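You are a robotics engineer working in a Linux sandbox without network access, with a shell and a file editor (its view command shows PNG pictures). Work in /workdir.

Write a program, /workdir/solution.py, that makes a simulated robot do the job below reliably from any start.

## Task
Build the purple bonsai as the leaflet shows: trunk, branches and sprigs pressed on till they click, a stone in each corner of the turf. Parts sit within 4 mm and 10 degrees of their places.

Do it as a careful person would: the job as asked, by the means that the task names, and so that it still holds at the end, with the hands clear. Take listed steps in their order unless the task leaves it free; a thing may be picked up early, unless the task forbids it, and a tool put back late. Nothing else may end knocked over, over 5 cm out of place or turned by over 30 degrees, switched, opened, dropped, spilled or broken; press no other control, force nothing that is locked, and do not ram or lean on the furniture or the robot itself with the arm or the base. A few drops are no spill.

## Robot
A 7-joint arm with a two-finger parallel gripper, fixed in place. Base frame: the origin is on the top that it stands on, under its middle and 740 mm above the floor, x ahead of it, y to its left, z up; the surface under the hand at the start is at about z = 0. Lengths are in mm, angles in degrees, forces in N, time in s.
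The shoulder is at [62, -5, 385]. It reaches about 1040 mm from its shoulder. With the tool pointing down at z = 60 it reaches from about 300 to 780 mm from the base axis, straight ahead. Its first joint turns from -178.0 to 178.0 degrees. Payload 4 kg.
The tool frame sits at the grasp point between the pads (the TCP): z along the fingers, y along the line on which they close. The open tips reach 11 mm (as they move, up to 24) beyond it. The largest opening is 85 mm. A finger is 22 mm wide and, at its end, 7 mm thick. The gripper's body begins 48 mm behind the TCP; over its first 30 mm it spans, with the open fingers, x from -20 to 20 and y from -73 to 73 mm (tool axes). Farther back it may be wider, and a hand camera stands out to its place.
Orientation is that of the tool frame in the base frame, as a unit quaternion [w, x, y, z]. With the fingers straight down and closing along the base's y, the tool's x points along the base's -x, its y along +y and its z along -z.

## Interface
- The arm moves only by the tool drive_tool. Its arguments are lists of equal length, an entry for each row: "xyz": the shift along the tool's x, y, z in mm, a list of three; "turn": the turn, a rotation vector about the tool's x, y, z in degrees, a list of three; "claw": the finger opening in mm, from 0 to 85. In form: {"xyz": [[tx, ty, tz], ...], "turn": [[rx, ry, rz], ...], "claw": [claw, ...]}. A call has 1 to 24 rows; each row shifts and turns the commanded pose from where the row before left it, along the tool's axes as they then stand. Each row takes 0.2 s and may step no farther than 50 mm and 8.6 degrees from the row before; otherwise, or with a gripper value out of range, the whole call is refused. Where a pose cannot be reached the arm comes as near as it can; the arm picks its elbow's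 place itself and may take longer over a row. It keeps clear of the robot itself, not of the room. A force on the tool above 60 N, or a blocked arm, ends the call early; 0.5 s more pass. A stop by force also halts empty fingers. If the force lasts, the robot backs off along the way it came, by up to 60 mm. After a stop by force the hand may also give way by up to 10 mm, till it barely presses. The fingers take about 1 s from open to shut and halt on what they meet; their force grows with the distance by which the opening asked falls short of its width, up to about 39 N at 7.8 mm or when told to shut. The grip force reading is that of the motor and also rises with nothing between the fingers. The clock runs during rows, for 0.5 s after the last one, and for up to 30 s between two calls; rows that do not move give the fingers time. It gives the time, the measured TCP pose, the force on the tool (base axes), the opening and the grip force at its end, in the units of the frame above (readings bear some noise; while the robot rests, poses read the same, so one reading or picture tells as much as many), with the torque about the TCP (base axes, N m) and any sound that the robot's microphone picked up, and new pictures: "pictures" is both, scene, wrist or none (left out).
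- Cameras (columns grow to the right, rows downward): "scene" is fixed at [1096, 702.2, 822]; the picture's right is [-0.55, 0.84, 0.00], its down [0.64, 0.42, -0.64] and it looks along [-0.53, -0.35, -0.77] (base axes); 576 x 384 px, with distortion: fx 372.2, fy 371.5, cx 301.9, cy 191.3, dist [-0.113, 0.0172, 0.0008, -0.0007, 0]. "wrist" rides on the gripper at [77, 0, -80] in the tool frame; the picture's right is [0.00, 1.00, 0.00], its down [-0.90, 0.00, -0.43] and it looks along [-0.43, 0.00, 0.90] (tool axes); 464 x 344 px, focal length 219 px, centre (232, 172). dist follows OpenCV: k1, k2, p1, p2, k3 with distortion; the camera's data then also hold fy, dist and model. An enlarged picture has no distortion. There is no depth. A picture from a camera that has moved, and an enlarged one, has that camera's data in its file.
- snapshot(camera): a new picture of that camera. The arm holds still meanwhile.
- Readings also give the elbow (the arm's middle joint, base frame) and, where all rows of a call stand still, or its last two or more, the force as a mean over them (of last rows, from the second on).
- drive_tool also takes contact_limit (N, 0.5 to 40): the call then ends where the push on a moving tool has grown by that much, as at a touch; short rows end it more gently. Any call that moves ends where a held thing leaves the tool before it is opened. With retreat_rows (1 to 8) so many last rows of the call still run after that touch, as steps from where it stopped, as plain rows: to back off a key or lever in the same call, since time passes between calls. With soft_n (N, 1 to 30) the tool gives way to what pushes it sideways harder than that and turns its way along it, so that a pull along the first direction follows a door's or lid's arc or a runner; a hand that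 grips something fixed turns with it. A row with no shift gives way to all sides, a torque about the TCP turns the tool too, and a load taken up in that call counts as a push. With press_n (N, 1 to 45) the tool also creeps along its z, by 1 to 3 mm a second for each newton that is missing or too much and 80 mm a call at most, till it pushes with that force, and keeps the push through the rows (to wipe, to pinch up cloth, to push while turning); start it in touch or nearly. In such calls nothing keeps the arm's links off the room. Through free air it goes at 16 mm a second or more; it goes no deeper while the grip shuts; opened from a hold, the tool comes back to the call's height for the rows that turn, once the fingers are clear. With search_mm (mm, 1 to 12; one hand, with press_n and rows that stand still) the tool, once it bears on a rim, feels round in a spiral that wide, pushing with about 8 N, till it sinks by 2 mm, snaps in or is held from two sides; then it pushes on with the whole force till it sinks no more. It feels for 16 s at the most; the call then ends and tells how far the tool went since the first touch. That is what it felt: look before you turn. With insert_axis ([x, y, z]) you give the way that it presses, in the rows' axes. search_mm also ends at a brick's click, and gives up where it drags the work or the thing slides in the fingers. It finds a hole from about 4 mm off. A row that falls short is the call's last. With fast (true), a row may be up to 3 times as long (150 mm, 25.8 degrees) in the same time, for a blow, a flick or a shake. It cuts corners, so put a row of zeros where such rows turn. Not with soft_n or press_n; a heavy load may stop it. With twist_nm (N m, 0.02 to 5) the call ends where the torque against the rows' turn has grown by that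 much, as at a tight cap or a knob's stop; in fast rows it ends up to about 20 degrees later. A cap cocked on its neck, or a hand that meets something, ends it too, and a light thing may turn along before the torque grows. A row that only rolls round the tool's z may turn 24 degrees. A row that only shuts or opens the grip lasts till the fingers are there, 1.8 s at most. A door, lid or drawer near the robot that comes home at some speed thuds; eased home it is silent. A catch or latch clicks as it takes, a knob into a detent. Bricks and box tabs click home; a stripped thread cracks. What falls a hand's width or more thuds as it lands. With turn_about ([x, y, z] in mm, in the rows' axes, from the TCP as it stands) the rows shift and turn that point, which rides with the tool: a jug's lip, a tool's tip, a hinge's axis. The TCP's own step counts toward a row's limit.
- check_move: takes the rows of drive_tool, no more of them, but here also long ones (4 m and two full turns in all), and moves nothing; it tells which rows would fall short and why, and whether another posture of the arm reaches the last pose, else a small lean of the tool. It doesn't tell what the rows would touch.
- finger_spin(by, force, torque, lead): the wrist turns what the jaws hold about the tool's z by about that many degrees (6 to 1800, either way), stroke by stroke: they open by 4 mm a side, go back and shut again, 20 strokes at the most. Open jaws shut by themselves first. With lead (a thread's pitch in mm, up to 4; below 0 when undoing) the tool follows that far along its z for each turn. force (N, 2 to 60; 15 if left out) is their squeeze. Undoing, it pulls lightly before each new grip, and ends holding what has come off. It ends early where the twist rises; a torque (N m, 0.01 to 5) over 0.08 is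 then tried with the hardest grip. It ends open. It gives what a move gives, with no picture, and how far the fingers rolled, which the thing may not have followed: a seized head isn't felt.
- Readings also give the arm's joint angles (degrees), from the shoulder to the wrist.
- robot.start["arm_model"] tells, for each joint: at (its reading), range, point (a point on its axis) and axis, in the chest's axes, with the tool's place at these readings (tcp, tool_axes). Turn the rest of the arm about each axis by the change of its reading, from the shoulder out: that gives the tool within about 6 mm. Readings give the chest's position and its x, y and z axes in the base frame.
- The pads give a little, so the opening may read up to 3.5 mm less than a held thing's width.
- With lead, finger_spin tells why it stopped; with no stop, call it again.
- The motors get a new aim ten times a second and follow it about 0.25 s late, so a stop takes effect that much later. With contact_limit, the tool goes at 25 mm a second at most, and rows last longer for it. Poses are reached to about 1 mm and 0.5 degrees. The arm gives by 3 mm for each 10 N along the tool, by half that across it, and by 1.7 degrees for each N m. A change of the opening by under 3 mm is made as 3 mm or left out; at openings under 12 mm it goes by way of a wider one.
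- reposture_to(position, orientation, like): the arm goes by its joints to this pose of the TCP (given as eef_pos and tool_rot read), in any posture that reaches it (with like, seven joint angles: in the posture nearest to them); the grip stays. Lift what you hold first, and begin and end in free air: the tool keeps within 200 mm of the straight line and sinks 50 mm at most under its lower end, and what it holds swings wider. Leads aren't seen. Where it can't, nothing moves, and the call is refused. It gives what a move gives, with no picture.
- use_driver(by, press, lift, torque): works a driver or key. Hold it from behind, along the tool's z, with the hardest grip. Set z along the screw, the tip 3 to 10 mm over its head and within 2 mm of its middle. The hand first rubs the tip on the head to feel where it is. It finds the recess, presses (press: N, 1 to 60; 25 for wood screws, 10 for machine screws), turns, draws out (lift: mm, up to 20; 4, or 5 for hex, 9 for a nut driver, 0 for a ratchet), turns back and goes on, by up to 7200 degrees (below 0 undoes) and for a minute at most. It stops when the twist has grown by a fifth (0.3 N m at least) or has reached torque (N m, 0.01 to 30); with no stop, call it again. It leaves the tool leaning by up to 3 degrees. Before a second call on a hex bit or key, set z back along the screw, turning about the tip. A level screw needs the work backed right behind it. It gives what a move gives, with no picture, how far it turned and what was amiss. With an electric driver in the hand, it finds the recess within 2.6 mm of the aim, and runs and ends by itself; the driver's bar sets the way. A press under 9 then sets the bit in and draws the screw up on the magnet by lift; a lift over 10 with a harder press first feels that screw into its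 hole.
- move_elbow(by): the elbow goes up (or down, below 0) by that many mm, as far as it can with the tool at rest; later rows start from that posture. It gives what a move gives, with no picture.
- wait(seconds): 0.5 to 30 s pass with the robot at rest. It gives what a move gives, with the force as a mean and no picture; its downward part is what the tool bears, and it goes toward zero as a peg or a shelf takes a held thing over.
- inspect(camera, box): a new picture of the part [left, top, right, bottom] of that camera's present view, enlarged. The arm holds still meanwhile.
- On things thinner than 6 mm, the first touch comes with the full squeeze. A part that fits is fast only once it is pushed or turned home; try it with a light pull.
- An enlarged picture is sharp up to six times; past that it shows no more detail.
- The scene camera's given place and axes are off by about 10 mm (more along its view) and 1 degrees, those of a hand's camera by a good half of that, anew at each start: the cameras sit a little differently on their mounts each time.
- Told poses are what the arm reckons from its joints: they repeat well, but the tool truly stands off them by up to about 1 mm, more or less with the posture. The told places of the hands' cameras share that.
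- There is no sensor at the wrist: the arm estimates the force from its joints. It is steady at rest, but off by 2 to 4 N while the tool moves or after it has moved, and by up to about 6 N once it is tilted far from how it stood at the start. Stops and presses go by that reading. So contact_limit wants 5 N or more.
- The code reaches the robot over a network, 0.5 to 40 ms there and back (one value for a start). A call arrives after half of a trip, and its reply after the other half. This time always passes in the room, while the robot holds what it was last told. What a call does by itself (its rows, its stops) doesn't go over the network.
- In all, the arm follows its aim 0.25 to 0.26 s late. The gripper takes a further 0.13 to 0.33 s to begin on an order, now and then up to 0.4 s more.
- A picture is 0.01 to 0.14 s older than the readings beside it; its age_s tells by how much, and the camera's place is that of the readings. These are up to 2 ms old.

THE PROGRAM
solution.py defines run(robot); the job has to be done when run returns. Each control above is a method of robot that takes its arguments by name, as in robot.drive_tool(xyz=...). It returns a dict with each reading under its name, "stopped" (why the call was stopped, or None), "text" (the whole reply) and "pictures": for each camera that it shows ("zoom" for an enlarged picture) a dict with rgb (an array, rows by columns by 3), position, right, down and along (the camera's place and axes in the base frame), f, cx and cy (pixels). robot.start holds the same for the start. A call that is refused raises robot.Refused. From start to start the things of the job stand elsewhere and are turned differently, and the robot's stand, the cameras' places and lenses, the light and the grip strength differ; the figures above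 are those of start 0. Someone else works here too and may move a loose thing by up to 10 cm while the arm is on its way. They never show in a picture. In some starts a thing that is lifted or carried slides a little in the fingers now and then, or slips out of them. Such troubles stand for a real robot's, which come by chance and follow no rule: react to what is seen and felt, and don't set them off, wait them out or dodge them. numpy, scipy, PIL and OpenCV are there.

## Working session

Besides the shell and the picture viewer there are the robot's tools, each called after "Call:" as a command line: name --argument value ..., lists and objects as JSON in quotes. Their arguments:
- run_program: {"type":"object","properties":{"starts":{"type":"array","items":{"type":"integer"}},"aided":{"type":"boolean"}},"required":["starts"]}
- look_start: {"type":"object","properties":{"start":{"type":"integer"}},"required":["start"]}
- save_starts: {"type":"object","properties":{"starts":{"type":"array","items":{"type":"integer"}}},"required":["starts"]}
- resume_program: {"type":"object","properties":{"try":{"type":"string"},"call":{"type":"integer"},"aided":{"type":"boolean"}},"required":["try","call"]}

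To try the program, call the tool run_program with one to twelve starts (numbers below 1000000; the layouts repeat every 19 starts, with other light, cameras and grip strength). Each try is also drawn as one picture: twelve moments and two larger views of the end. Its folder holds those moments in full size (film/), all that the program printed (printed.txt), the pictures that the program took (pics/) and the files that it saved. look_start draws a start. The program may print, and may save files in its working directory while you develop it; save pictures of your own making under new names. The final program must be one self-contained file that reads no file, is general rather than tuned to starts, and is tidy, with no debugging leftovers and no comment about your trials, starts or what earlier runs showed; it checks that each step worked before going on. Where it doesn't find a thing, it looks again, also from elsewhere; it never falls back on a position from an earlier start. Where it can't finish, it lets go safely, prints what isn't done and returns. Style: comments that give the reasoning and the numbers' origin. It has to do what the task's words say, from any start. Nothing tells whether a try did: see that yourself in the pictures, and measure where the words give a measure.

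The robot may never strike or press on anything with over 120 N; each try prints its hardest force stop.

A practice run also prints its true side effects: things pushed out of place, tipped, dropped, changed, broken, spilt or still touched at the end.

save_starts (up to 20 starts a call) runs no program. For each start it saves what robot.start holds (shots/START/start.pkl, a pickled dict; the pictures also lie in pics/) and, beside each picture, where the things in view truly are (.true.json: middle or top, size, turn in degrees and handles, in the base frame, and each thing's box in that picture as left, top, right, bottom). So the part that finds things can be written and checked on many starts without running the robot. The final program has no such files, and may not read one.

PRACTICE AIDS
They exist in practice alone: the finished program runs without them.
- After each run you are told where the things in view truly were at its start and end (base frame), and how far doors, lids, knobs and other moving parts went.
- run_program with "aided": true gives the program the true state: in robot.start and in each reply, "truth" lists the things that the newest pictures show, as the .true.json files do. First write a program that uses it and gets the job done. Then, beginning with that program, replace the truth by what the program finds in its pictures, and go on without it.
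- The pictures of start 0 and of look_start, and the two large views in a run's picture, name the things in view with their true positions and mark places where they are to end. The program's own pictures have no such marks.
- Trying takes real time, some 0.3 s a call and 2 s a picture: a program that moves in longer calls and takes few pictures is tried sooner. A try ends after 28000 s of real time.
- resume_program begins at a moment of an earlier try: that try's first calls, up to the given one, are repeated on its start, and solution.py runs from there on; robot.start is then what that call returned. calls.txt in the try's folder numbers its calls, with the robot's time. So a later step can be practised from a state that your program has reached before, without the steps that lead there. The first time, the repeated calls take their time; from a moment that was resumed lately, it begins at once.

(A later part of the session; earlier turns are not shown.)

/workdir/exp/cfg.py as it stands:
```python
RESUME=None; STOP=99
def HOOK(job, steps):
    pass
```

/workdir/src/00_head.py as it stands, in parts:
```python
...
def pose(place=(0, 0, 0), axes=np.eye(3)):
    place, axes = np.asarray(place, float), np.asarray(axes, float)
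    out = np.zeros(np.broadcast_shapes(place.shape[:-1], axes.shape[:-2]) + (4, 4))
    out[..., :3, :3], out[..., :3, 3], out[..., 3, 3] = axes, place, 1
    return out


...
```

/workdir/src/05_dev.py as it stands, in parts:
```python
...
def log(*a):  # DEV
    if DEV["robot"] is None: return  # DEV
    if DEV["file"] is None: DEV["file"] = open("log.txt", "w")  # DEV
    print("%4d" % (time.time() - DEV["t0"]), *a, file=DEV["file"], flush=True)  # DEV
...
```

```bash
cd /workdir && cat > ln.sh <<'E'
#!/bin/bash
# ln.sh run_start from to : compact log lines
f=$(ls -d /workdir/runs/$1*|head -1)/log.txt
sed -n "$2,$3p" $f | grep -v " dq \|${X:-picture}\| wait \|reposture\| route \|STATE\|^ *[~^]*$\|drive_tool {} -> [^|]*$" | sed -e "s/joints allow a turn[^|]*//; s/np.float64//g; s/array//g; s/drive_tool/D/; s/contact_limit/cl/; s/'insert_axis': \[[^]]*\]//; s/the commanded pose.*//; s/: the force on the tool changed.*//; s/  */ /g" | cut -c1-${W:-200}
E
chmod +x ln.sh; ./ln.sh 023_start0 93 302; echo; ./ln.sh 023_start2 120 166
```

```text
 83 ===== stone 1
 83 ranks [21.2 6.1 6.3 22.1]
 101 stock [('stone', 510, 390, 10, 0)] 18
 101 located match 0.86 117
 101 truth [510.0, 390.0, 10.0] -35.0 0 err [-0.4 -0. 0.1] az -35 tilt 0
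 101 pick 50 seat 14 both 2 best 6.0
 105 grip 144 cost 6.0 width 27.0 z in part [-0. -0.2 -1. ] at [ 0. 4.2 29.6] z [-0.1 -0.2 -1. ]
 106 sharpened 0.2 0.3 match 0.92 261
 106 truth [510.0, 390.0, 10.0] -35.0 0 err [-0.2 -0.1 0.1] az -35 tilt 0
 108 D {'cl': 7} -> t126 [512.0, 393.3, 29.4] F[1.2, -0.3, 0.5] w39.5 
 112 D {'cl': 25} -> t131 [512.5, 393.5, 69.5] F[0.8, 1.1, -0.5] w25.5 
 113 in hand tries 1 score 0.90
 113 in hand [-0. -0.6 -0.5] [5.6 6. 1.1] match 0.95 76
 113 truth [511.0, 390.0, 50.0] -38.0 1 err [ 0.4 -0.1 0.2] az -38 tilt 8
 113 bring [5.5 inf]
 120 in hand tries 1 score 0.67
 120 in hand [-0.4 0.2 0. ] [ 1.2 -4.9 0.1] match 0.71 78
 120 truth [595.0, 272.0, 106.0] 179.0 9 err [-1.4 0.3 0.1] az -180 tilt 5
 121 planter moved [-1.3 0.1 -0.1] 0.2 match 0.66 86
 122 line up: held [ 0.2 0.1 -0.3] [-1. 0. -0.] match 0.82 55 target [-0.8 0.2 -0. ] match 0.53 64
 122 truth [594.0, 273.0, 74.0] 179.0 8 err [-1.7 0.1 0.6] az 180 tilt 1
 124 D {'cl': 5} -> t145 [591.9, 270.4, 87.1] F[-0.7, -0.5, -1.4] w25.5 | stopped in row 4
 133 check [2.2 2.8 0.4] [ 0. 0.1 -1.2] match 0.74 0.68 base [ 1.6 -0.4 -0.3]
 133 truth [592.0, 271.0, 66.0] 176.0 0 err [-0.7 -0. 0.4] az 179 tilt 0
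 133 TROUBLE stone 1 is not in its place
 133 ranks [6.]
 139 stock [] 18
 144 stock [] 18
 153 trunk [((0.38), (0.08), ([588., 457., 57.])), ((0.34), (0.06), ([582., 455., 65.])), ((0.36), (0.07), ([592., 458., 67.])), ((0.35), (0.06), ([596., 460., 61.]))]
 154 long branch [((1.06), (0.39), ([597., 400., 27.])), ((0.76), (0.25), ([597., 401., 31.])), ((0.57), (0.18), ([597., 403., 39.])), ((0.59), (0.25), ([730., 140., 28.]))]
 154 short branch [((1.69), (0.83), ([598., 396., 27.])), ((1.68), (0.83), ([598., 396., 27.])), ((0.77), (0.3), ([731., 138., 26.]))]
 155 forked branch [((1.12), (0.39), ([596., 394., 24.])), ((1.44), (0.72), ([729., 136., 22.])), ((0.62), (0.2), ([724., 138., 31.])), ((0.55), (0.18), ([721., 146., 40.]))]
 155 stock [('short', 598, 396, 27, 17), ('forke', 729, 136, 22, 69)] 17
 155 TROUBLE the stone is not where it was
 184 follow planter [(([518.9, 240.4, 0.3]), (0.6908665105386417)), (([519. , 240.4, -0.1]), (0.6861826697892272))]
 184 leaflet match 0.9938398357289527 [ 0.3 0.6 -0. ]
 186 sprig board [217.2 281.4] score 0.82
 188 branch board [863.5 215.5] score 1.10
 193 trunk [((1.08), (0.64), ([883., 373., 43.]))]
 195 long branch [((1.01), (0.81), ([885., 226., 49.])), ((0.27), (0.15), ([925., 350., 39.])), ((0.27), (0.15), ([902., 363., 43.])), ((0.28), (0.17), ([918., 350., 40.]))]
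 196 short branch [((1.0), (0.79), ([598., 396., 26.])), ((0.33), (0.19), ([938., 357., 33.])), ((0.32), (0.19), ([939., 358., 34.])), ((0.31), (0.19), ([925., 368., 38.]))]
 197 forked branch [((1.11), (0.88), ([729., 137., 20.])), ((0.3), (0.19), ([919., 361., 25.])), ((0.42), (0.32), ([728., 138., 35.])), ((0.39), (0.28), ([729., 141., 33.]))]
 197 stock [('sprig', 360, 293, 21, 90), ('sprig', 341, 186, 21, 90), ('sprig', 259, 456, 21, 90), ('sprig', 40, 357, 21, 90), ('sprig', 273, 101, 21, 90), ('sprig', 218, 320, 41, 0), ('sprig', 73, 44
 197 ranks [ 6.3 21.3 60. ]
 208 stock [('stone', 377, 359, 10, 0)] 17
 208 located match 0.92 116
 208 truth [377.0, 359.0, 10.0] -33.0 0 err [-0. 0.4 -0. ] az -33 tilt 0
 208 pick 43 seat 14 both 2 best 6.1
 209 grip 144 cost 6.1 width 27.0 z in part [-0. -0.2 -1. ] at [ 0. 4.2 29.6] z [-0.1 -0.2 -1. ]
 210 sharpened 0.3 0.1 match 0.95 261
 210 truth [377.0, 359.0, 10.0] -33.0 0 err [ 0.1 0.1 -0. ] az -33 tilt 0
 212 D {'cl': 7} -> t281 [379.4, 362.3, 29.0] F[0.8, -0.2, 1.0] w39.5 
 214 D {'cl': 25} -> t285 [379.2, 362.6, 69.6] F[1.1, 1.4, -0.7] w25.5 
 215 in hand tries 1 score 0.92
 215 in hand [-0. -1. -1.] [8.1 7.1 0.5] match 0.96 78
 215 truth [378.0, 360.0, 51.0] -34.0 0 err [ 0.3 -0.7 0.1] az -35 tilt 11
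 215 bring [inf inf]
 215 TROUBLE no way to carry the stone there
 215 bring [32.4 32.4 32.4 32.4]

 104 D {'cl': 7} -> t119 [584.3, 418.9, 29.3] F[-0.4, -1.6, 2.0] w38.7 
 108 D {'cl': 25} -> t124 [584.3, 418.7, 69.6] F[-0.2, -2.4, -0.3] w25.5 
 109 in hand tries 1 score 0.76
 109 in hand [ 0.4 -1.7 0.4] [6.9 2. 1.3] match 0.79 84
 109 truth [585.0, 423.0, 50.0] 151.0 1 err [ 1.4 -0.3 -0.4] az 151 tilt 7
 109 bring [4.1 5.3]
 114 in hand tries 1 score 0.69
 114 in hand [ 0. -0.6 -0.2] [ 4.6 -2.2 -0.4] match 0.70 83
 114 truth [599.0, 275.0, 106.0] -179.0 8 err [ 1. -0.4 -0.5] az -178 tilt 5
 114 planter moved [-0.9 0.7 0. ] 0.1 match 0.70 69
 116 line up: held [ 0.1 0. -0.1] [-0.7 0.1 0.1] match 0.60 57 target [-0.1 0.3 -0. ] match 0.46 68
 116 truth [599.0, 276.0, 75.0] -180.0 12 err [ 0.3 -0.4 -0.8] az -179 tilt 1
 118 D {'cl': 5} -> t134 [597.9, 275.8, 87.3] F[1.1, -0.8, 1.3] w25.5 | stopped in row 4
 128 check [1.6 1.7 0. ] [-0. 0. 2.] match 0.24 0.63 base [ 1. -0.9 -0.1]
 128 truth [597.0, 274.0, 66.0] 176.0 0 err [ 1.2 1. -0.5] az -176 tilt 0
 128 TROUBLE stone 1 is not in its place
```

```bash
cd /workdir && ./ln.sh 023_start0 1413 1640 | grep -v "D {'cl\|tries 1 "; echo; ./ln.sh 023_start1 1722 1776 | grep -v "D {'cl\|tries 1 "
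```

```text
 753 ===== trunk
 754 ranks [4.2]
 765 trunk [((1.55), (0.61), ([881., 372., 48.])), ((1.26), (0.32), ([883., 370., 46.])), ((1.44), (0.48), ([882., 376., 46.])), ((1.2), (0.27), ([879., 369., 50.]))]
 765 stock [('trunk', 881, 372, 48, 90)] 16
 765 located match 0.65 477
 765 truth [884.0, 372.0, 45.0] -109.0 91 err [-1.3 -0. 1.8] az -109 tilt 91
 765 pick 53 seat 626 both 35 best 4.1
 769 grip 1451 cost 4.1 width 21.0 z in part [-0.4 -0.6 -0.7] at [ 2.4 49.6 106.8] z [ 0.7 -0. -0.7]
 770 sharpened 0.8 0.7 match 0.59 725
 770 truth [884.0, 372.0, 45.0] -109.0 91 err [-1.8 0.3 1.4] az -109 tilt 91
 779 in hand [-1. -0.1 -0.4] [ 0.4 -0.1 0.7] match 0.66 207
 779 truth [884.0, 372.0, 85.0] -109.0 91 err [-2.2 1.1 1.5] az -109 tilt 90
 779 bring [1.1]
 792 in hand tries 29 score 0.49
 792 in hand [ 0.2 -0.1 -0.2] [-0. 0.4 -0.3] match 0.50 208
 792 truth [527.0, 225.0, 192.0] 179.0 1 err [-0.2 -1.8 1.7] az -180 tilt 1
 793 planter moved [ 0.9 -0.5 0.2] 0.0 match 0.67 156
 795 line up: held [ 0.2 -0.2 -0.7] [0.3 0.5 0.2] match 0.72 200 target [ 0.3 -0. -0. ] match 0.63 172
 795 truth [528.0, 224.0, 178.0] 179.0 1 err [ 0.1 -1.3 2. ] az 179 tilt 0
 799 touch at [ 0. -0.6 2.6]
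 803 grip 268 cost 0.6 width 19.0 z in part [-0.3 -0.7 -0.6] at [ 5.1 0.6 127.6] z [ 0.3 0.7 -0.6]
 804 sharpened 1.8 0.3 match 0.63 284
 804 truth [529.0, 223.0, 154.0] 179.0 0 err [-0.9 -0.6 1.8] az 180 tilt 0
 810 D {'press_n': 8, } -> t1226 [525.8, 239.5, 193.3] F[-0.2, -2.2, 8.2] w17.1 
 810 pressed 8 to [ 1.1 1. -0.9]
 812 D {'press_n': 12, } -> t1228 [525.3, 238.8, 192.7] F[-3.6, -3.9, 13.6] w17.1 | heard: snap
 812 pressed 12 to [ 0.6 0.3 -1.5]
 813 rested at [ 0.6 0.3 -1.5] [-3.3 -3.5 12.6]
 814 eased at [-0.1 -0.1 -1.6] [-3.9 -3.4 8.1]
 815 eased at [-0.1 -0.1 -1.6] [-3.2 -3.1 6. ]
 816 eased at [-0.1 0. -1.6] [-2.3 -2.6 2.4]
 826 check [-0. 0.1 0.1] [-0.2 0.1 0.2] match 0.57 0.81 base [0.1 0.4 0.2]
 826 truth [529.0, 223.0, 153.0] 179.0 0 err [-1.1 -0.4 1.2] az -180 tilt 0
 826 ===== long branch
 826 ranks [22.6]
 836 long branch [((1.75), (0.78), ([884., 226., 52.])), ((1.08), (0.24), ([883., 224., 51.])), ((1.29), (0.41), ([882., 224., 54.])), ((0.62), (0.11), ([873., 223., 59.]))]
 836 stock [('long ', 884, 226, 52, 2)] 15
 837 located match 0.78 462
 837 truth [885.0, 226.0, 50.0] -174.0 2 err [-1.1 -0.7 1.2] az 6 tilt 2
 837 pick 5 seat 3 both 0 best inf
 838 detour 5.4 70 331
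 841 grip 6 cost 5.4 width 15.0 z in part [ 0.5 0.1 -0.9] at [ 9.4 -2.4 48.3] z [ 0.4 0.2 -0.9]
 842 sharpened 0.6 0.5 match 0.78 839
 842 truth [885.0, 226.0, 50.0] -174.0 2 err [-1.6 -1. 1.1] az 6 tilt 2
 852 in hand [-1.3 -0.3 1.1] [-0.4 2.1 2.8] match 0.80 299
 852 truth [884.0, 224.0, 90.0] -177.0 1 err [-2.1 -1.3 -0.1] az 3 tilt 1
 852 bring [2.4 2.5 2.5 2.5]
 865 laid down at [24. 20.2 70.3] [623.8 55.3 2.9] [0. 0.3 1. ]
 868 ranks [1.6]
 876 long branch [((0.51), (0.23), ([529., 5., 71.])), ((0.45), (0.12), ([523., 6., 68.])), ((0.35), (0.1), ([530., -13., 53.])), ((0.32), (0.1), ([555., 15., 75.]))]
 876 long branch [((1.5), (0.74), ([659., 130., 116.])), ((0.47), (0.13), ([666., 135., 112.])), ((0.41), (0.09), ([645., 143., 119.])), ((0.45), (0.1), ([637., 143., 122.]))]
 876 stock [('long ', 659, 130, 116, 13)] 14
 876 located match 0.72 542
 876 truth [657.0, 131.0, 114.0] -99.0 12 err [ 2.3 -0.5 0.6] az 81 tilt 13
 876 pick 38 seat 3 both 3 best 1.8
 881 grip 140 cost 1.8 width 21.0 z in part [-0.3 0. -1. ] at [ 4.8 -0. 32.8] z [-0.1 -0. -1. ]
 882 sharpened 0.6 0.1 match 0.74 882
 882 truth [657.0, 131.0, 114.0] -99.0 12 err [ 1.6 -0.6 0.8] az 81 tilt 13
 891 in hand [-0.6 -0.2 0.1] [ 0.7 0.4 -0.3] match 0.71 463
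 891 truth [658.0, 131.0, 154.0] -99.0 13 err [ 0.8 -0.9 1.5] az 81 tilt 13
 891 bring [0.5]
 897 in hand [-0. 0.1 0.1] [ 0. 0. -0.1] match 0.70 462
 897 truth [618.0, 239.0, 202.0] -180.0 0 err [-1.1 -0.6 1.8] az 0 tilt 0
 898 planter moved [-0.3 -1.2 0. ] 1.1 match 0.30 118
 898 TROUBLE the planter has been moved
 898 bring [30.4 30.5 30.5 30.5]
 904 laid down at [ 7.6 0.6 63.1] [579.3 92.2 0. ] [-0. -0. 1.]

1000 ===== sprig 1 on the forked branch
1001 ranks [ 3.7 2.7 2.2 2.4 60. 4.6 2.1 2.2 2.5 2. ]
1010 stock [('sprig', 431, 350, 21, 90)] 11
1010 located match 0.90 31
1010 truth [430.0, 352.0, 21.0] -150.0 90 err [ 0.3 -0.2 0. ] az -150 tilt 90
1010 pick 29 seat 480 both 19 best 1.6
1016 grip 254 cost 1.6 width 42.0 z in part [-0.6 -0.4 -0.7] at [12.8 7.4 57.7] z [ 0.3 -0.6 -0.7]
1018 sharpened 0.1 0.5 match 0.97 68
1018 truth [430.0, 352.0, 21.0] -150.0 90 err [ 0.1 -0.2 0. ] az -150 tilt 90
1026 in hand [ 2.6 -0.3 -0.5] [108. 1. 104.] match 0.97 40
1026 truth [430.0, 351.0, 59.0] -150.0 90 err [ 0.3 -0.8 1.1] az -76 tilt 92
1026 bring [0.6 0.7 0.7 0.8]
1037 in hand [-1.2 -0.1 1.6] [-0. -2.4 -0.5] match 0.95 38
1037 truth [541.0, 121.0, 282.0] 16.0 3 err [ 0.2 0.1 -1.5] az -73 tilt 3
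1037 planter moved [ 0.3 -0.5 0. ] 0.3 match 0.11 235
1037 TROUBLE the planter has been moved
1037 bring [30.5 30.5 30.6 30.6]
```

```bash
cd /workdir; wc -l src/*; cat build.sh prep.py
```

```text
   100 src/00_head.py
    25 src/05_dev.py
    93 src/10_kin.py
   338 src/20_vision.py
    68 src/30_hand.py
    52 src/39_limbs.py
   231 src/40_parts.py
   186 src/50_plan.py
   124 src/60_arm.py
   104 src/70_find.py
   250 src/72_find_parts.py
   207 src/80_bench.py
   284 src/85_hold.py
   187 src/90_job.py
  2249 total
#!/bin/bash
# ./build.sh [extra files]: all of src/ (plus extras) -> solution.py ; FINAL=1 strips the DEV lines
cd /workdir; cat src/*.py "$@" > solution.py
if [ -n "$FINAL" ]; then sed -i '/# DEV$/d' solution.py; fi
python3 -m py_compile solution.py && wc -l solution.py
#!/usr/bin/env python3
# prep.py [run state [stop]] : builds solution.py (optionally to resume) and tells the call number
import sys,glob,pickle,os
a=sys.argv[1:]; main=os.environ.get('MAIN','')
path=None; stop=int(a[2]) if len(a)>2 else 99
if a and a[0]!='-':
    R=glob.glob(f'/workdir/runs/{a[0]}*')[0]; path=f'{R}/{a[1]}.pkl'; t=pickle.load(open(path,'rb'))['t']
    calls=[l.split() for l in open(R+'/calls.txt') if l[0].isdigit()]
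    n=max(int(c[0]) for c in calls if float(c[1])<=t+0.45); print(os.path.basename(R),'call',n,'t',t,calls[n-1:n+1])
open('/workdir/exp/cfg.py','w').write(f'RESUME={path!r}; STOP={stop}\ndef HOOK(job, steps):\n    '+os.environ.get('HOOK','pass')+'\n')
os.system('cd /workdir && ./build.sh exp/cfg.py exp/state.py '+main)
```

```bash
cd /workdir; cat src/00_head* src/05_dev* src/10_kin* src/40_parts*
```

```text
from copy import copy
from functools import cached_property, lru_cache

import cv2
import numpy as np
from scipy import ndimage
from scipy.optimize import least_squares
from scipy.sparse.csgraph import dijkstra
from scipy.spatial import ConvexHull, cKDTree
from scipy.spatial.transform import Rotation

# ---------------------------------------------------------------- geometry
# Poses are 4 x 4 matrices, lengths mm, angles degrees unless said otherwise.

EX, EY, UP = np.eye(3)


def unit(v):
    v = np.asarray(v, float)
    return v / np.maximum(np.linalg.norm(v, axis=-1, keepdims=True), 1e-12)


def norm(v):
    return np.linalg.norm(v, axis=-1)


def rot(vector):
    """Rotation matrix of a rotation vector in degrees."""
    return Rotation.from_rotvec(np.radians(vector)).as_matrix()


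def rotvec(matrix):
    return np.degrees(Rotation.from_matrix(matrix).as_rotvec())


def pose(place=(0, 0, 0), axes=np.eye(3)):
    place, axes = np.asarray(place, float), np.asarray(axes, float)
    out = np.zeros(np.broadcast_shapes(place.shape[:-1], axes.shape[:-2]) + (4, 4))
    out[..., :3, :3], out[..., :3, 3], out[..., 3, 3] = axes, place, 1
    return out


def inv(T):
    back = np.swapaxes(T[..., :3, :3], -1, -2)
    return pose(-(back @ T[..., :3, 3:])[..., 0], back)


def apply(T, points):
    """Points (n x 3, or one) carried by a pose or by a stack of poses."""
    points = np.asarray(points, float)
    if points.ndim == 1:
        return T[..., :3, :3] @ points + T[..., :3, 3]
    return points @ np.swapaxes(T[..., :3, :3], -1, -2) + T[..., None, :3, 3]


def shifted(T, by):
    return pose(T[..., :3, 3] + by, T[..., :3, :3])


def nudged(T, six, about=None):
    """T shifted by six[:3] and turned by six[3:] (base axes) about a point, by default its origin."""
    about = T[:3, 3] if about is None else about
    turn = rot(six[3:6])
    return pose(turn @ (T[:3, 3] - about) + about + six[:3], turn @ T[:3, :3])


def frame_zy(z, y):
    """Axes with this z, and y as near to the given one as can be."""
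    z = unit(z)
    x = unit(np.cross(y, z))
    return np.stack([x, np.cross(z, x), np.broadcast_to(z, x.shape)], -1)


def heading(azimuth, elevation=0.0):
    a, e = np.broadcast_arrays(np.radians(azimuth), np.radians(elevation))
    return np.stack([np.cos(a) * np.cos(e), np.sin(a) * np.cos(e), np.sin(e)], -1)


def azimuth_of(v):
    return np.degrees(np.arctan2(v[..., 1], v[..., 0]))


def wrap(angle):
    return (angle + 180.0) % 360.0 - 180.0


def angle_between(a, b):
    return np.degrees(np.arccos(np.clip(np.sum(unit(a) * unit(b), -1), -1, 1)))


def gap(A, B):
    """Distance and angle between two poses."""
    return norm(A[:3, 3] - B[:3, 3]), norm(rotvec(A[:3, :3].T @ B[:3, :3]))


def between(A, B, share):
    turn = rotvec(A[:3, :3].T @ B[:3, :3])
    return pose(A[:3, 3] + share * (B[:3, 3] - A[:3, 3]), A[:3, :3] @ rot(share * turn))


import pickle, time, sys  # DEV
np.set_printoptions(precision=1, suppress=True, linewidth=200)  # DEV
DEV = dict(file=None, views=[], tag="", robot=None, t0=time.time())  # DEV
def log(*a):  # DEV
    if DEV["robot"] is None: return  # DEV
    if DEV["file"] is None: DEV["file"] = open("log.txt", "w")  # DEV
    print("%4d" % (time.time() - DEV["t0"]), *a, file=DEV["file"], flush=True)  # DEV
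def brief(r):  # DEV
    known = ("t:", "eef_pos", "tool_rot", "ft_force", "mean force", "moment", "grip", "joint angles", "elbow", "chest")  # DEV
    extra = " | ".join(l for l in r["text"].splitlines() if not l.startswith(known))  # DEV
    return "t%.0f %s F%s w%.1f %s" % (r["t"], r["eef_pos"], r["ft_force"], r["grip_width"], extra[:330])  # DEV
def keep(view, picture, arm):  # DEV
    view.number = len(DEV["views"]) + 1  # DEV
    DEV["views"].append(dict({k: v for k, v in picture.items() if k != "rgb"}, tool=view.tool, pose=view.pose, opening=arm.opening, q=arm.joints, arm_tool=arm.tool, tag=DEV["tag"], sum=int(picture["rgb"].sum())))  # DEV
    log("picture", view.number, DEV["tag"], "f%d" % picture["f"])  # DEV
def save(name, thing):  # DEV
    pickle.dump(thing, open(name + ".pkl", "wb"))  # DEV
def note_truth(part, tool=np.eye(4)):  # DEV
    things = DEV.get("truth") or []  # DEV
    things = things["things"] if isinstance(things, dict) else things  # DEV
    T = tool @ part.pose  # DEV
    centre = {"sprig": (0, 0, 30), "stone": (0, 0, 10), "trunk": (1, 17, 89), "long branch": (48, -1, 37), "short branch": (39.5, 0, 36), "forked branch": (34, 0, 37)}[part.kind.name]  # DEV
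    mine = apply(T, centre)  # DEV
    near = [t for t in things if part.kind.name in t["name"]]  # DEV
    if near: t = min(near, key=lambda t: norm(t["centre"] - mine)); log("   truth", t["centre"], t["yaw"], t["tilt"], "err", mine - t["centre"], "az %.0f tilt %.0f" % (azimuth_of(T[:3, 0]), angle_between(T[:3, 2], UP)))  # DEV
# ---------------------------------------------------------------- kinematics

def axis_turns(axis, angles):
    """Rotation matrices about one axis for an array of angles."""
    cross = np.cross(np.eye(3), axis)
    a = np.radians(angles)[..., None, None]
    return np.eye(3) + np.sin(a) * cross + (1 - np.cos(a)) * (cross @ cross)


class Kinematics:
    """The arm of robot.start["arm_model"], brought back to its zero posture (straight up)."""

    def __init__(self, start):
        model = start["arm_model"]
        chest = pose(start["chest position"], np.array(start["chest axes"]).T)
        points = apply(chest, model["point"])
        axes = unit(np.array(model["axis"]) @ chest[:3, :3].T)
        tool = chest @ pose(model["tcp"], Rotation.from_matrix(np.array(model["tool_axes"]).T).as_matrix())
        for j, angle in enumerate(model["at"]):
            turn = rot(-angle * axes[j])
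            undo = pose(points[j] - turn @ points[j], turn)
            points[j + 1:], axes[j + 1:] = apply(undo, points[j + 1:]), axes[j + 1:] @ turn.T
            tool = undo @ tool
        self.points, self.axes, self.tool = points, axes, tool
        self.low, self.high = np.array(model["range"], float).T
        self.shoulder = np.array([points[0, 0], points[0, 1], points[1, 2]])
        self.upper, self.fore = points[3, 2] - points[1, 2], points[5, 2] - points[3, 2]
        self.hand = tool[2, 3] - points[5, 2]

    def chain(self, q):
        """Tool poses, joint points and joint axes for postures q (... x 7)."""
        q = np.asarray(q, float)
        R, p = np.eye(3), np.zeros(3)
        points, axes = [], []
        for j in range(7):
            points.append(np.broadcast_to(R @ self.points[j] + p, q.shape[:-1] + (3,)))
            axes.append(np.broadcast_to(R @ self.axes[j], q.shape[:-1] + (3,)))
            R = R @ axis_turns(self.axes[j], q[..., j])
            p = points[-1] - R @ self.points[j]
        return pose(p, R) @ self.tool, np.stack(points, -2), np.stack(axes, -2)

    def forward(self, q):
        return self.chain(q)[0]

    def refine(self, T, q, rounds=6):
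        """The postures nearest to q that reach T (damped Newton), and by how many mm they miss."""
        q = np.array(q, float)
        for step in range(rounds + 1):
            now, points, axes = self.chain(q)
            turn = 0.5 * np.cross(now[..., :3, :3], T[..., :3, :3], axis=-2).sum(-1)
            error = np.concatenate([T[..., :3, 3] - now[..., :3, 3], 300 * turn], -1)  # 300 mm weigh as 1 rad
            if step == rounds:
                return q, norm(error)
            J = np.concatenate([np.cross(axes, now[..., None, :3, 3] - points), 300 * axes], -1)
            Jt = np.swapaxes(J, -1, -2)
            move = (J @ np.linalg.solve(Jt @ J + 100 * np.eye(6), error[..., None]))[..., 0]
            q = np.clip(q + np.clip(np.degrees(move), -15, 15), self.low, self.high)

    def postures(self, T, swivels=(0, -25, 25, -50, 50)):
        """Closed-form postures (poses x swivels*2 x 7) of the arm without its 12 mm link offsets,
        for elbows swung so far from straight up and both wrist flips; NaN where out of reach."""
        reach = T[:, :3, 3] - self.hand * T[:, :3, 2] - self.shoulder
        d = norm(reach)
        bend = (d ** 2 - self.upper ** 2 - self.fore ** 2) / (2 * self.upper * self.fore)
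        q4 = np.arccos(np.where(np.abs(bend) < 1, bend, np.nan))[:, None]
        lift = np.arctan2(self.fore * np.sin(q4), self.upper + self.fore * np.cos(q4))[..., None]
        line = unit(reach)[:, None]
        side = unit(np.cross(UP, line))
        s = np.radians(swivels)[None, :, None]
        hinge = np.cos(s) * side - np.sin(s) * np.cross(line, side)
        upper = np.cos(lift) * line + np.sin(lift) * np.cross(line, hinge)
        elbow = np.stack([np.cross(hinge, upper), hinge, upper], -1)
        # Of the shoulder's two solutions, the one whose first joint faces the wrist.
        sign = np.where(np.sum(upper[..., :2] * line[..., :2], -1) < 0, -1.0, 1.0)
        q1, q2, q3 = self.euler(elbow, sign)
        wrist = np.swapaxes(elbow @ axis_turns(EY, np.degrees(q4)), -1, -2) @ (T[:, None, :3, :3] @ self.tool[:3, :3].T)
        out = []
        for flip in (1.0, -1.0):
            q5, q6, q7 = self.euler(wrist, flip)
            out.append(np.stack([q1, q2, -q3, np.broadcast_to(q4, q1.shape), -q5, q6, -q7], -1))
        return np.degrees(np.concatenate(out, 1))

    @staticmethod
    def euler(R, sign):
        """Angles of R = Rz Ry Rz, the middle one with the given sign."""
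        return (np.arctan2(sign * R[..., 1, 2], sign * R[..., 0, 2]), sign * np.arccos(np.clip(R[..., 2, 2], -1, 1)),
                np.arctan2(sign * R[..., 2, 1], -sign * R[..., 2, 0]))

    def slack(self, q):
        """Degrees left to the nearest joint limit; NaN postures get a large negative value."""
        return np.nan_to_num(np.minimum(q - self.low, self.high - q).min(-1), nan=-999)


PIN_LENGTH, PEG_LENGTH = 11.5, 13.0
ALL_ROUND = np.arange(0, 360, 15.0)


def drum_balls(x, y, low, high, radius):
    """Balls (x, y, z, radius) that fill an upright cylinder, for collision checks."""
    r = min(radius, (high - low) / 2, max(0.42 * radius, 4.0))
    levels = np.linspace(low + r, high - r, int((high - low - 2 * r) / r) + 2)
    count = int(np.ceil(2 * np.pi * (radius - r) / r)) if radius - r > 2 else 0
    if count == 0:
        return np.array([[x, y, z, radius] for z in np.clip(levels, low + radius / 2, high - radius / 2)])
    middles = np.vstack([ring([x, y, z], radius - r, count) for z in levels] + [[x, y, low + r], [x, y, high - r]])
    return np.column_stack([middles, np.full(len(middles), r)])


def chain_balls(chain, spacing=4.0):
    chain = np.asarray(chain, float)
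    along = np.r_[0, np.cumsum(norm(np.diff(chain[:, :3], axis=0)))]
    at = np.linspace(0, along[-1], int(along[-1] / spacing) + 2)
    return np.column_stack([np.interp(at, along, column) for column in chain.T])


def loop_balls(corners, radius, spacing):
    return chain_balls([(*corner, radius) for corner in (*corners, corners[0])], spacing)


def placed_balls(T, balls):
    return np.column_stack([apply(T, balls[:, :3]), balls[:, 3]])


def grips_on(middle, axis, width, cost, depths=(6, 13)):
    """Ways to pinch a cylinder: the closing line turned round its axis, the fingers leant about that line (at 0
    they point against the axis), their tips so deep past the middle. A slanting pad reaches deeper with its corner,
    so its tip may stay short. Rows of (tool pose, width, cost)."""
    axis = unit(axis)
    first = frame_zy(-axis, EY if abs(axis[1]) < 0.9 else EX)
    grips = []
    for lean in np.arange(-120, 121, 15.0):  # no hand gets at a part's place from below
        across, along = abs(np.sin(np.radians(lean))), abs(np.cos(np.radians(lean)))
        for depth in depths:
            least = depth == min(depths)
            depth -= 9 * along * least * (across > 0.6)
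            grips += [(pose(middle, rot(axis * turn) @ first @ rot([0, lean, 0])) @ pose([0, 0, depth - tip_depth(width)]),
                       width, cost + 0.4 * least) for turn in ALL_ROUND]
    return grips


class Kind:
    """A sort of part: its look, its bulk, and how to hold it. The `firm` grips serve to put it in its place.
    The `holds` (x, y, z, radius) are where it can be pinched anyhow, to lay it down another way."""

    def __init__(self, name, shape, balls, firm=(), holds=(), spare=12, pins=(), core=None, collars=()):
        self.name, self.shape, self.balls, self.spare, self.pins = name, shape, np.vstack(balls), spare, pins
        self.firm, self.holds, self.core, self.collars = firm, np.array(holds, float), core, dict(collars)
        self.middle = (self.balls[:, :3].min(0) + self.balls[:, :3].max(0)) / 2
        self.reach = np.max(norm(self.balls[:, :3] - self.middle) + self.balls[:, 3])

    @cached_property
    def grips(self):
        return self.pinches(*(np.array(column) for column in zip(*self.firm)))

    def pinches(self, tools, widths, costs):
        """Those grips that really pinch the part, and whose hand clears it when coming in `spare` mm wider."""
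        # Limbs are bent and knotty: the pads meet whatever stands out most between them.
        x, y, z = apply(inv(tools), self.balls[:, :3]).transpose(2, 0, 1)
        tip = tip_depth(widths)[:, None]
        aside = np.hypot(np.maximum(np.abs(x) - 11, 0), np.maximum(np.abs(z - tip + 19) - 19, 0))
        between_pads = (aside < self.balls[:, 3]) & (np.abs(y) < widths[:, None] / 2 + 8)
        bulge = np.sqrt(np.maximum(self.balls[:, 3] ** 2 - aside ** 2, 0))
        high, low = np.where(between_pads, y + bulge, -99).max(1), np.where(between_pads, y - bulge, 99).min(1)
        knotty = high - low - widths
        tools = tools @ pose(np.outer((high + low) / 2 * (knotty > 1), EY))
        free = knotty < (9 if self is STONE else 6)
        widths = widths + 3 * np.ceil(np.maximum(knotty - 1, 0) / 3)
        for width in np.unique(widths[free]):
            rows = free & (widths == width)
            gaps = [gap_to_balls(tools[rows], width, self.balls, slice(2, None), most=5) + 1]
            gaps += [gap_to_balls(tools[rows] @ pose([0, 0, -back]), width + self.spare, self.balls, most=5)
                     for back in (0, 15, 30, 50)]
            free[rows] = np.min(gaps, 0) > 2.5
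        return dict(tool=tools[free], width=widths[free], cost=(costs + 0.2 * np.maximum(knotty, 0))[free])

    @cached_property
    def rests(self):
        """The poses in which it lies safely on a level top at z = 0, its middle over the origin: the faces of its
        hull that have the centre of mass well inside. A sprig lies on any side of its crown."""
        if self is STONE:
            return [np.eye(4)]
        if self is SPRIG:
            return list(pose([-30, 0, 21.5], rot(90 * EY) @ axis_turns(UP, ALL_ROUND[::2])))
        corners = np.vstack([corners for _, corners in self.shape.pieces(np.array([1e4, 0, 0]))])
        centre = np.average(self.balls[:, :3], 0, self.balls[:, 3] ** 2)
        rests = []
        for plane in ConvexHull(corners).equations:
            T = pose(axes=frame_zy(-plane[:3], unit([0.31, 0.83, 0.47])).T)
            points = apply(T, corners - centre)
            feet = points[points[:, 2] < points[:, 2].min() + 0.5, :2]
            inside = -ConvexHull(feet, qhull_options="QJ").equations[:, 2].max() if len(feet) > 3 else 0
            if inside > 1.2 and -points[:, 2].min() < 42 and all(angle_between(T[2, :3], other[2, :3]) > 10 for other in rests):
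                rests.append(shifted(T, np.r_[-apply(T, self.middle)[:2], -apply(T, corners)[:, 2].min()]))
        return rests


def twig_solids(x, y, z):
    """A twig's end: a black cup with its top at z, and the green pin on it."""
    return [("green", drum(x, y, z, z + PIN_LENGTH, 2.35, count=16)), ("black", drum(x, y, z - 7.8, z, 4.35, 5.75, 16))]


def twig_balls(x, y, z):
    return np.vstack([chain_balls([(x, y, z, 2.4), (x, y, z + PIN_LENGTH - 2, 2.4)], 3), [x, y, z - 3.5, 6]])


def limb_holds(limbs):
    return [(*ball[:3], round(ball[3])) for limb in limbs for ball in chain_balls(limb, 9)[1:] if ball[3] > 3]


def branch_kind(name, colour, limbs, pins):
    """Held by its socket, a branch takes the press straight along the peg."""
    solids = [(colour, drum(0, 0, 0, 10.2, 10.37)), ("black", drum(0, 0, 10.2, 25, 10.15))]
    balls = [drum_balls(0, 0, 0, 25, 10.3)] + [chain_balls(limb) for limb in limbs] + [twig_balls(*pin) for pin in pins]
    holds = limb_holds(limbs) + [(0, 0, z, 10.5) for z in (6, 10, 14, 18)] + [(x, y, z - 3, 5.5) for x, y, z in pins]
    return Kind(name, Shape(solids + [s for pin in pins for s in twig_solids(*pin)], limbs), balls,
                grips_on([0, 0, 15], UP, 21, 0), holds, pins=pins, collars={colour: (0, 0, 5)})


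# The tops of the trunk's collars, with the heading of the branch that goes on each; and its own pin.
STUBS = {"red": ((-40, 0, 62), 180), "yellow": ((42, 0, 82), 0), "blue": ((-2, 42, 102), 90)}
TRUNK_TIP = (0, -12, 166)


def trunk_kind():
    """It is held by its upper stem, as the planter's rim leaves no room at its foot. Held by a collar, it can only
    be set on its peg: a push so far off the axis would jam it."""
    solids = [("black", drum(0, 0, 0, 39, 15.5))] + twig_solids(*TRUNK_TIP)
    balls = [drum_balls(0, 0, 0, 39, 15.5), twig_balls(*TRUNK_TIP)] + [chain_balls(limb) for limb in TRUNK_LIMBS]
    holds = limb_holds(TRUNK_LIMBS) + [(0, 0, z, 15.5) for z in (8, 16, 24, 32)] + [(*(TRUNK_TIP - 3 * UP), 5.5)]
    stem = np.array(TRUNK_LIMBS[0])
    firm = [grip for k in (7, 10, 11) for grip in grips_on(stem[k, :3], stem[k + 1, :3] - stem[k - 1, :3], round(2 * stem[k, 3]), 0)]
    for colour, ((x, y, z), _) in STUBS.items():
        solids += [(colour, drum(x, y, z - 7.9, z, 10.45)), ("black", drum(x, y, z - 12.9, z - 7.9, 7.5, 10.05)),
                   ("hidden", block((x - 4.3, x + 4.3), (y - 4.3, y + 4.3), (z, z + PEG_LENGTH)))]  # mirrors its surroundings
        balls += [drum_balls(x, y, z - 10, z, 10.45), drum_balls(x, y, z, z + PEG_LENGTH, 5)]
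        holds += 2 * [(x, y, z - 4, 10.5)] + [(x, y, z + 6, 4.5)]
        firm += grips_on([x, y, z - 4], UP, 21, 2.5, depths=(7, 12))
    return Kind("trunk", Shape(solids, TRUNK_LIMBS), balls, firm, holds, pins=[TRUNK_TIP],
                collars={colour: top - 4 * UP for colour, (top, _) in STUBS.items()})


CROWN = np.array([0, 0, 43.0])  # the middle of a sprig's crown, which is 42 mm thick and 36 mm long


def sprig_shape(squeeze=1.0):
    """The smooth stem is what can be measured; the ragged crown only hides it. A grip flattens both (along y)."""
    crown = np.vstack([ring([0, 0, z], radius, 16) for z, radius in ((21, 12), (28, 22), (43, 26), (58, 21), (65, 9))])
    return Shape([("lilac", drum(0, 0, 0, 24, 5.9) * [1, squeeze, 1]), ("hidden", crown)])


def sprig_kind():
    # Only a stem that leans toward the hand camera is seen past the crown.
    firm = [(tool, width, cost + 2.0 * np.clip(1 + tool[2, 0] / 0.4, 0, 1) + 1.0 * (tool[2, 2] > 0.1))
            for tool, width, cost in grips_on(CROWN, UP, 42, 0, depths=(8, 14))]
    return Kind("sprig", sprig_shape(), [drum_balls(0, 0, 24, 60, 21.5), drum_balls(0, 0, 0, 26, 6)], firm,
                [(*CROWN, 21), (*CROWN, 21), (0, 0, 8, 6)], spare=14)


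def stone_kind():
    balls = [[x, y, 10, 10] for x in (-7, 0, 7) for y in (-3.3, 3.3)]
    # From above, across or along it. Tilted pads would roll it a little.
    firm = [(pose([0, 0, 10], rot(turn * UP) @ rot([180 + tilt, 0, 0]) @ rot(lean * EY)) @ pose([0, 0, depth - tip_depth(width)]),
             width, 0.7 * (turn % 180 > 0) + abs(tilt) / 16 + abs(lean) / 60 + (5.5 - depth) / 3)
            for turn, width in ((0, 27), (90, 35), (180, 27), (270, 35)) for tilt in (-12, -6, 0, 6, 12) for lean in (-30, -15, 0, 15, 30)
            for depth in np.array([4, 5.5]) - abs(lean) / 15]
    return Kind("stone", Shape([("stone", STONE_CORNERS)]), [balls], firm, [(0, 0, 10, 13.5)])


def rounded(a, b, radius, z):
    """The outline of a level rectangle with half sides a and b and round corners."""
    return np.vstack([[sx * (a - radius), sy * (b - radius), z] + radius * heading(np.arange(0, 91, 15.0) + 90 * quarter)
                      for quarter, (sx, sy) in enumerate([(1, 1), (-1, 1), (-1, -1), (1, -1)])])


# The planter's origin is the middle of its foot; its label faces -y, and the peg stands 10 mm left of the middle.
TURF, RIM = 56.0, 73.7
TRUNK_SEAT = pose([-10, 0, 64.6])
STONE_PLACES = [pose([x, y, TURF]) for x in (-74, 74) for y in (-34, 34)]


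def planter_kind():
    lip = np.vstack([rounded(113, 68.1, 12.6, RIM), rounded(114.7, 69.8, 14.3, RIM - 1.7), rounded(114.7, 69.8, 14.3, 58.4)])
    pot = np.vstack([rounded(108, 63, 14, 58.4), rounded(100, 55, 14, 0)])
    shape = Shape([("white", lip), ("hidden", pot), ("grey", drum(-10, 0, 64.4, 64.6, 19.2))])
    walls = [loop_balls(rounded(110.4, 65.4, 10, RIM - 4.5), 4.6, 5), loop_balls(rounded(108.5, 63.5, 10, 60), 6.3, 8)]
    return Kind("planter", shape, walls + [drum_balls(-10, 0, 52, 64.6, 19.2), drum_balls(-10, 0, 64, 82, 7.5)],
                core=block((-108, 108), (-63, 63), (0, TURF - 1)))


def board_kind(name, a, b, pegs, radius):
    """A board 14 mm thick with half sides a and b, and pegs 13 mm high. Its edges are faint, hence 2 mm more bulk."""
    core = block((-a, a), (-b, b), (0, BOARD_TOP))
    balls = [loop_balls(block((5 - a, a - 5), (5 - b, b - 5), [7])[[0, 1, 3, 2]], 7, 6)]
    balls += [[[x, y, z, radius] for z in (17, 23)] for x, y in pegs]
    return Kind(name, Shape([]), balls, pins=[(x, y, BOARD_TOP + 4) for x, y in pegs], core=core)


BOARD_TOP = 14.0
BOARDS = [board_kind("sprig board", 100, 135, block((-75, 0, 75), (-112.5, -37.5, 37.5, 112.5), [0])[:, :2], 4),
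          board_kind("branch board", 115, 150, [(-76, 85), (65, 75), (30, -6), (-33, -121)], 8)]


PLANTER, STONE, TRUNK, SPRIG = planter_kind(), stone_kind(), trunk_kind(), sprig_kind()
BRANCHES = {
    "red": branch_kind("long branch", "red", LONG_LIMBS, [(100, 0, 44), (57, 34, 56), (52, -34, 62)]),
    "yellow": branch_kind("short branch", "yellow", SHORT_LIMBS, [(84, 0, 42), (40, -34, 54), (42, 34, 60)]),
    "blue": branch_kind("forked branch", "blue", FORKED_LIMBS, [(72, 0, 44), (26, 31, 58), (30, -31, 62)])}


class Part(Body):
    def __init__(self, kind, at, play=(4, 4, 4, 6, 6, 6)):
        super().__init__(kind.shape, at, play, pivot=kind.middle)
        self.kind, self.views = kind, []
        self.tried, self.failures = [], 0  # the grips that have failed on it, and how often it has as a whole

    @property
    def middle(self):
        return apply(self.pose, self.kind.middle)

    @property
    def balls(self):
        return placed_balls(self.pose, self.kind.balls)
```

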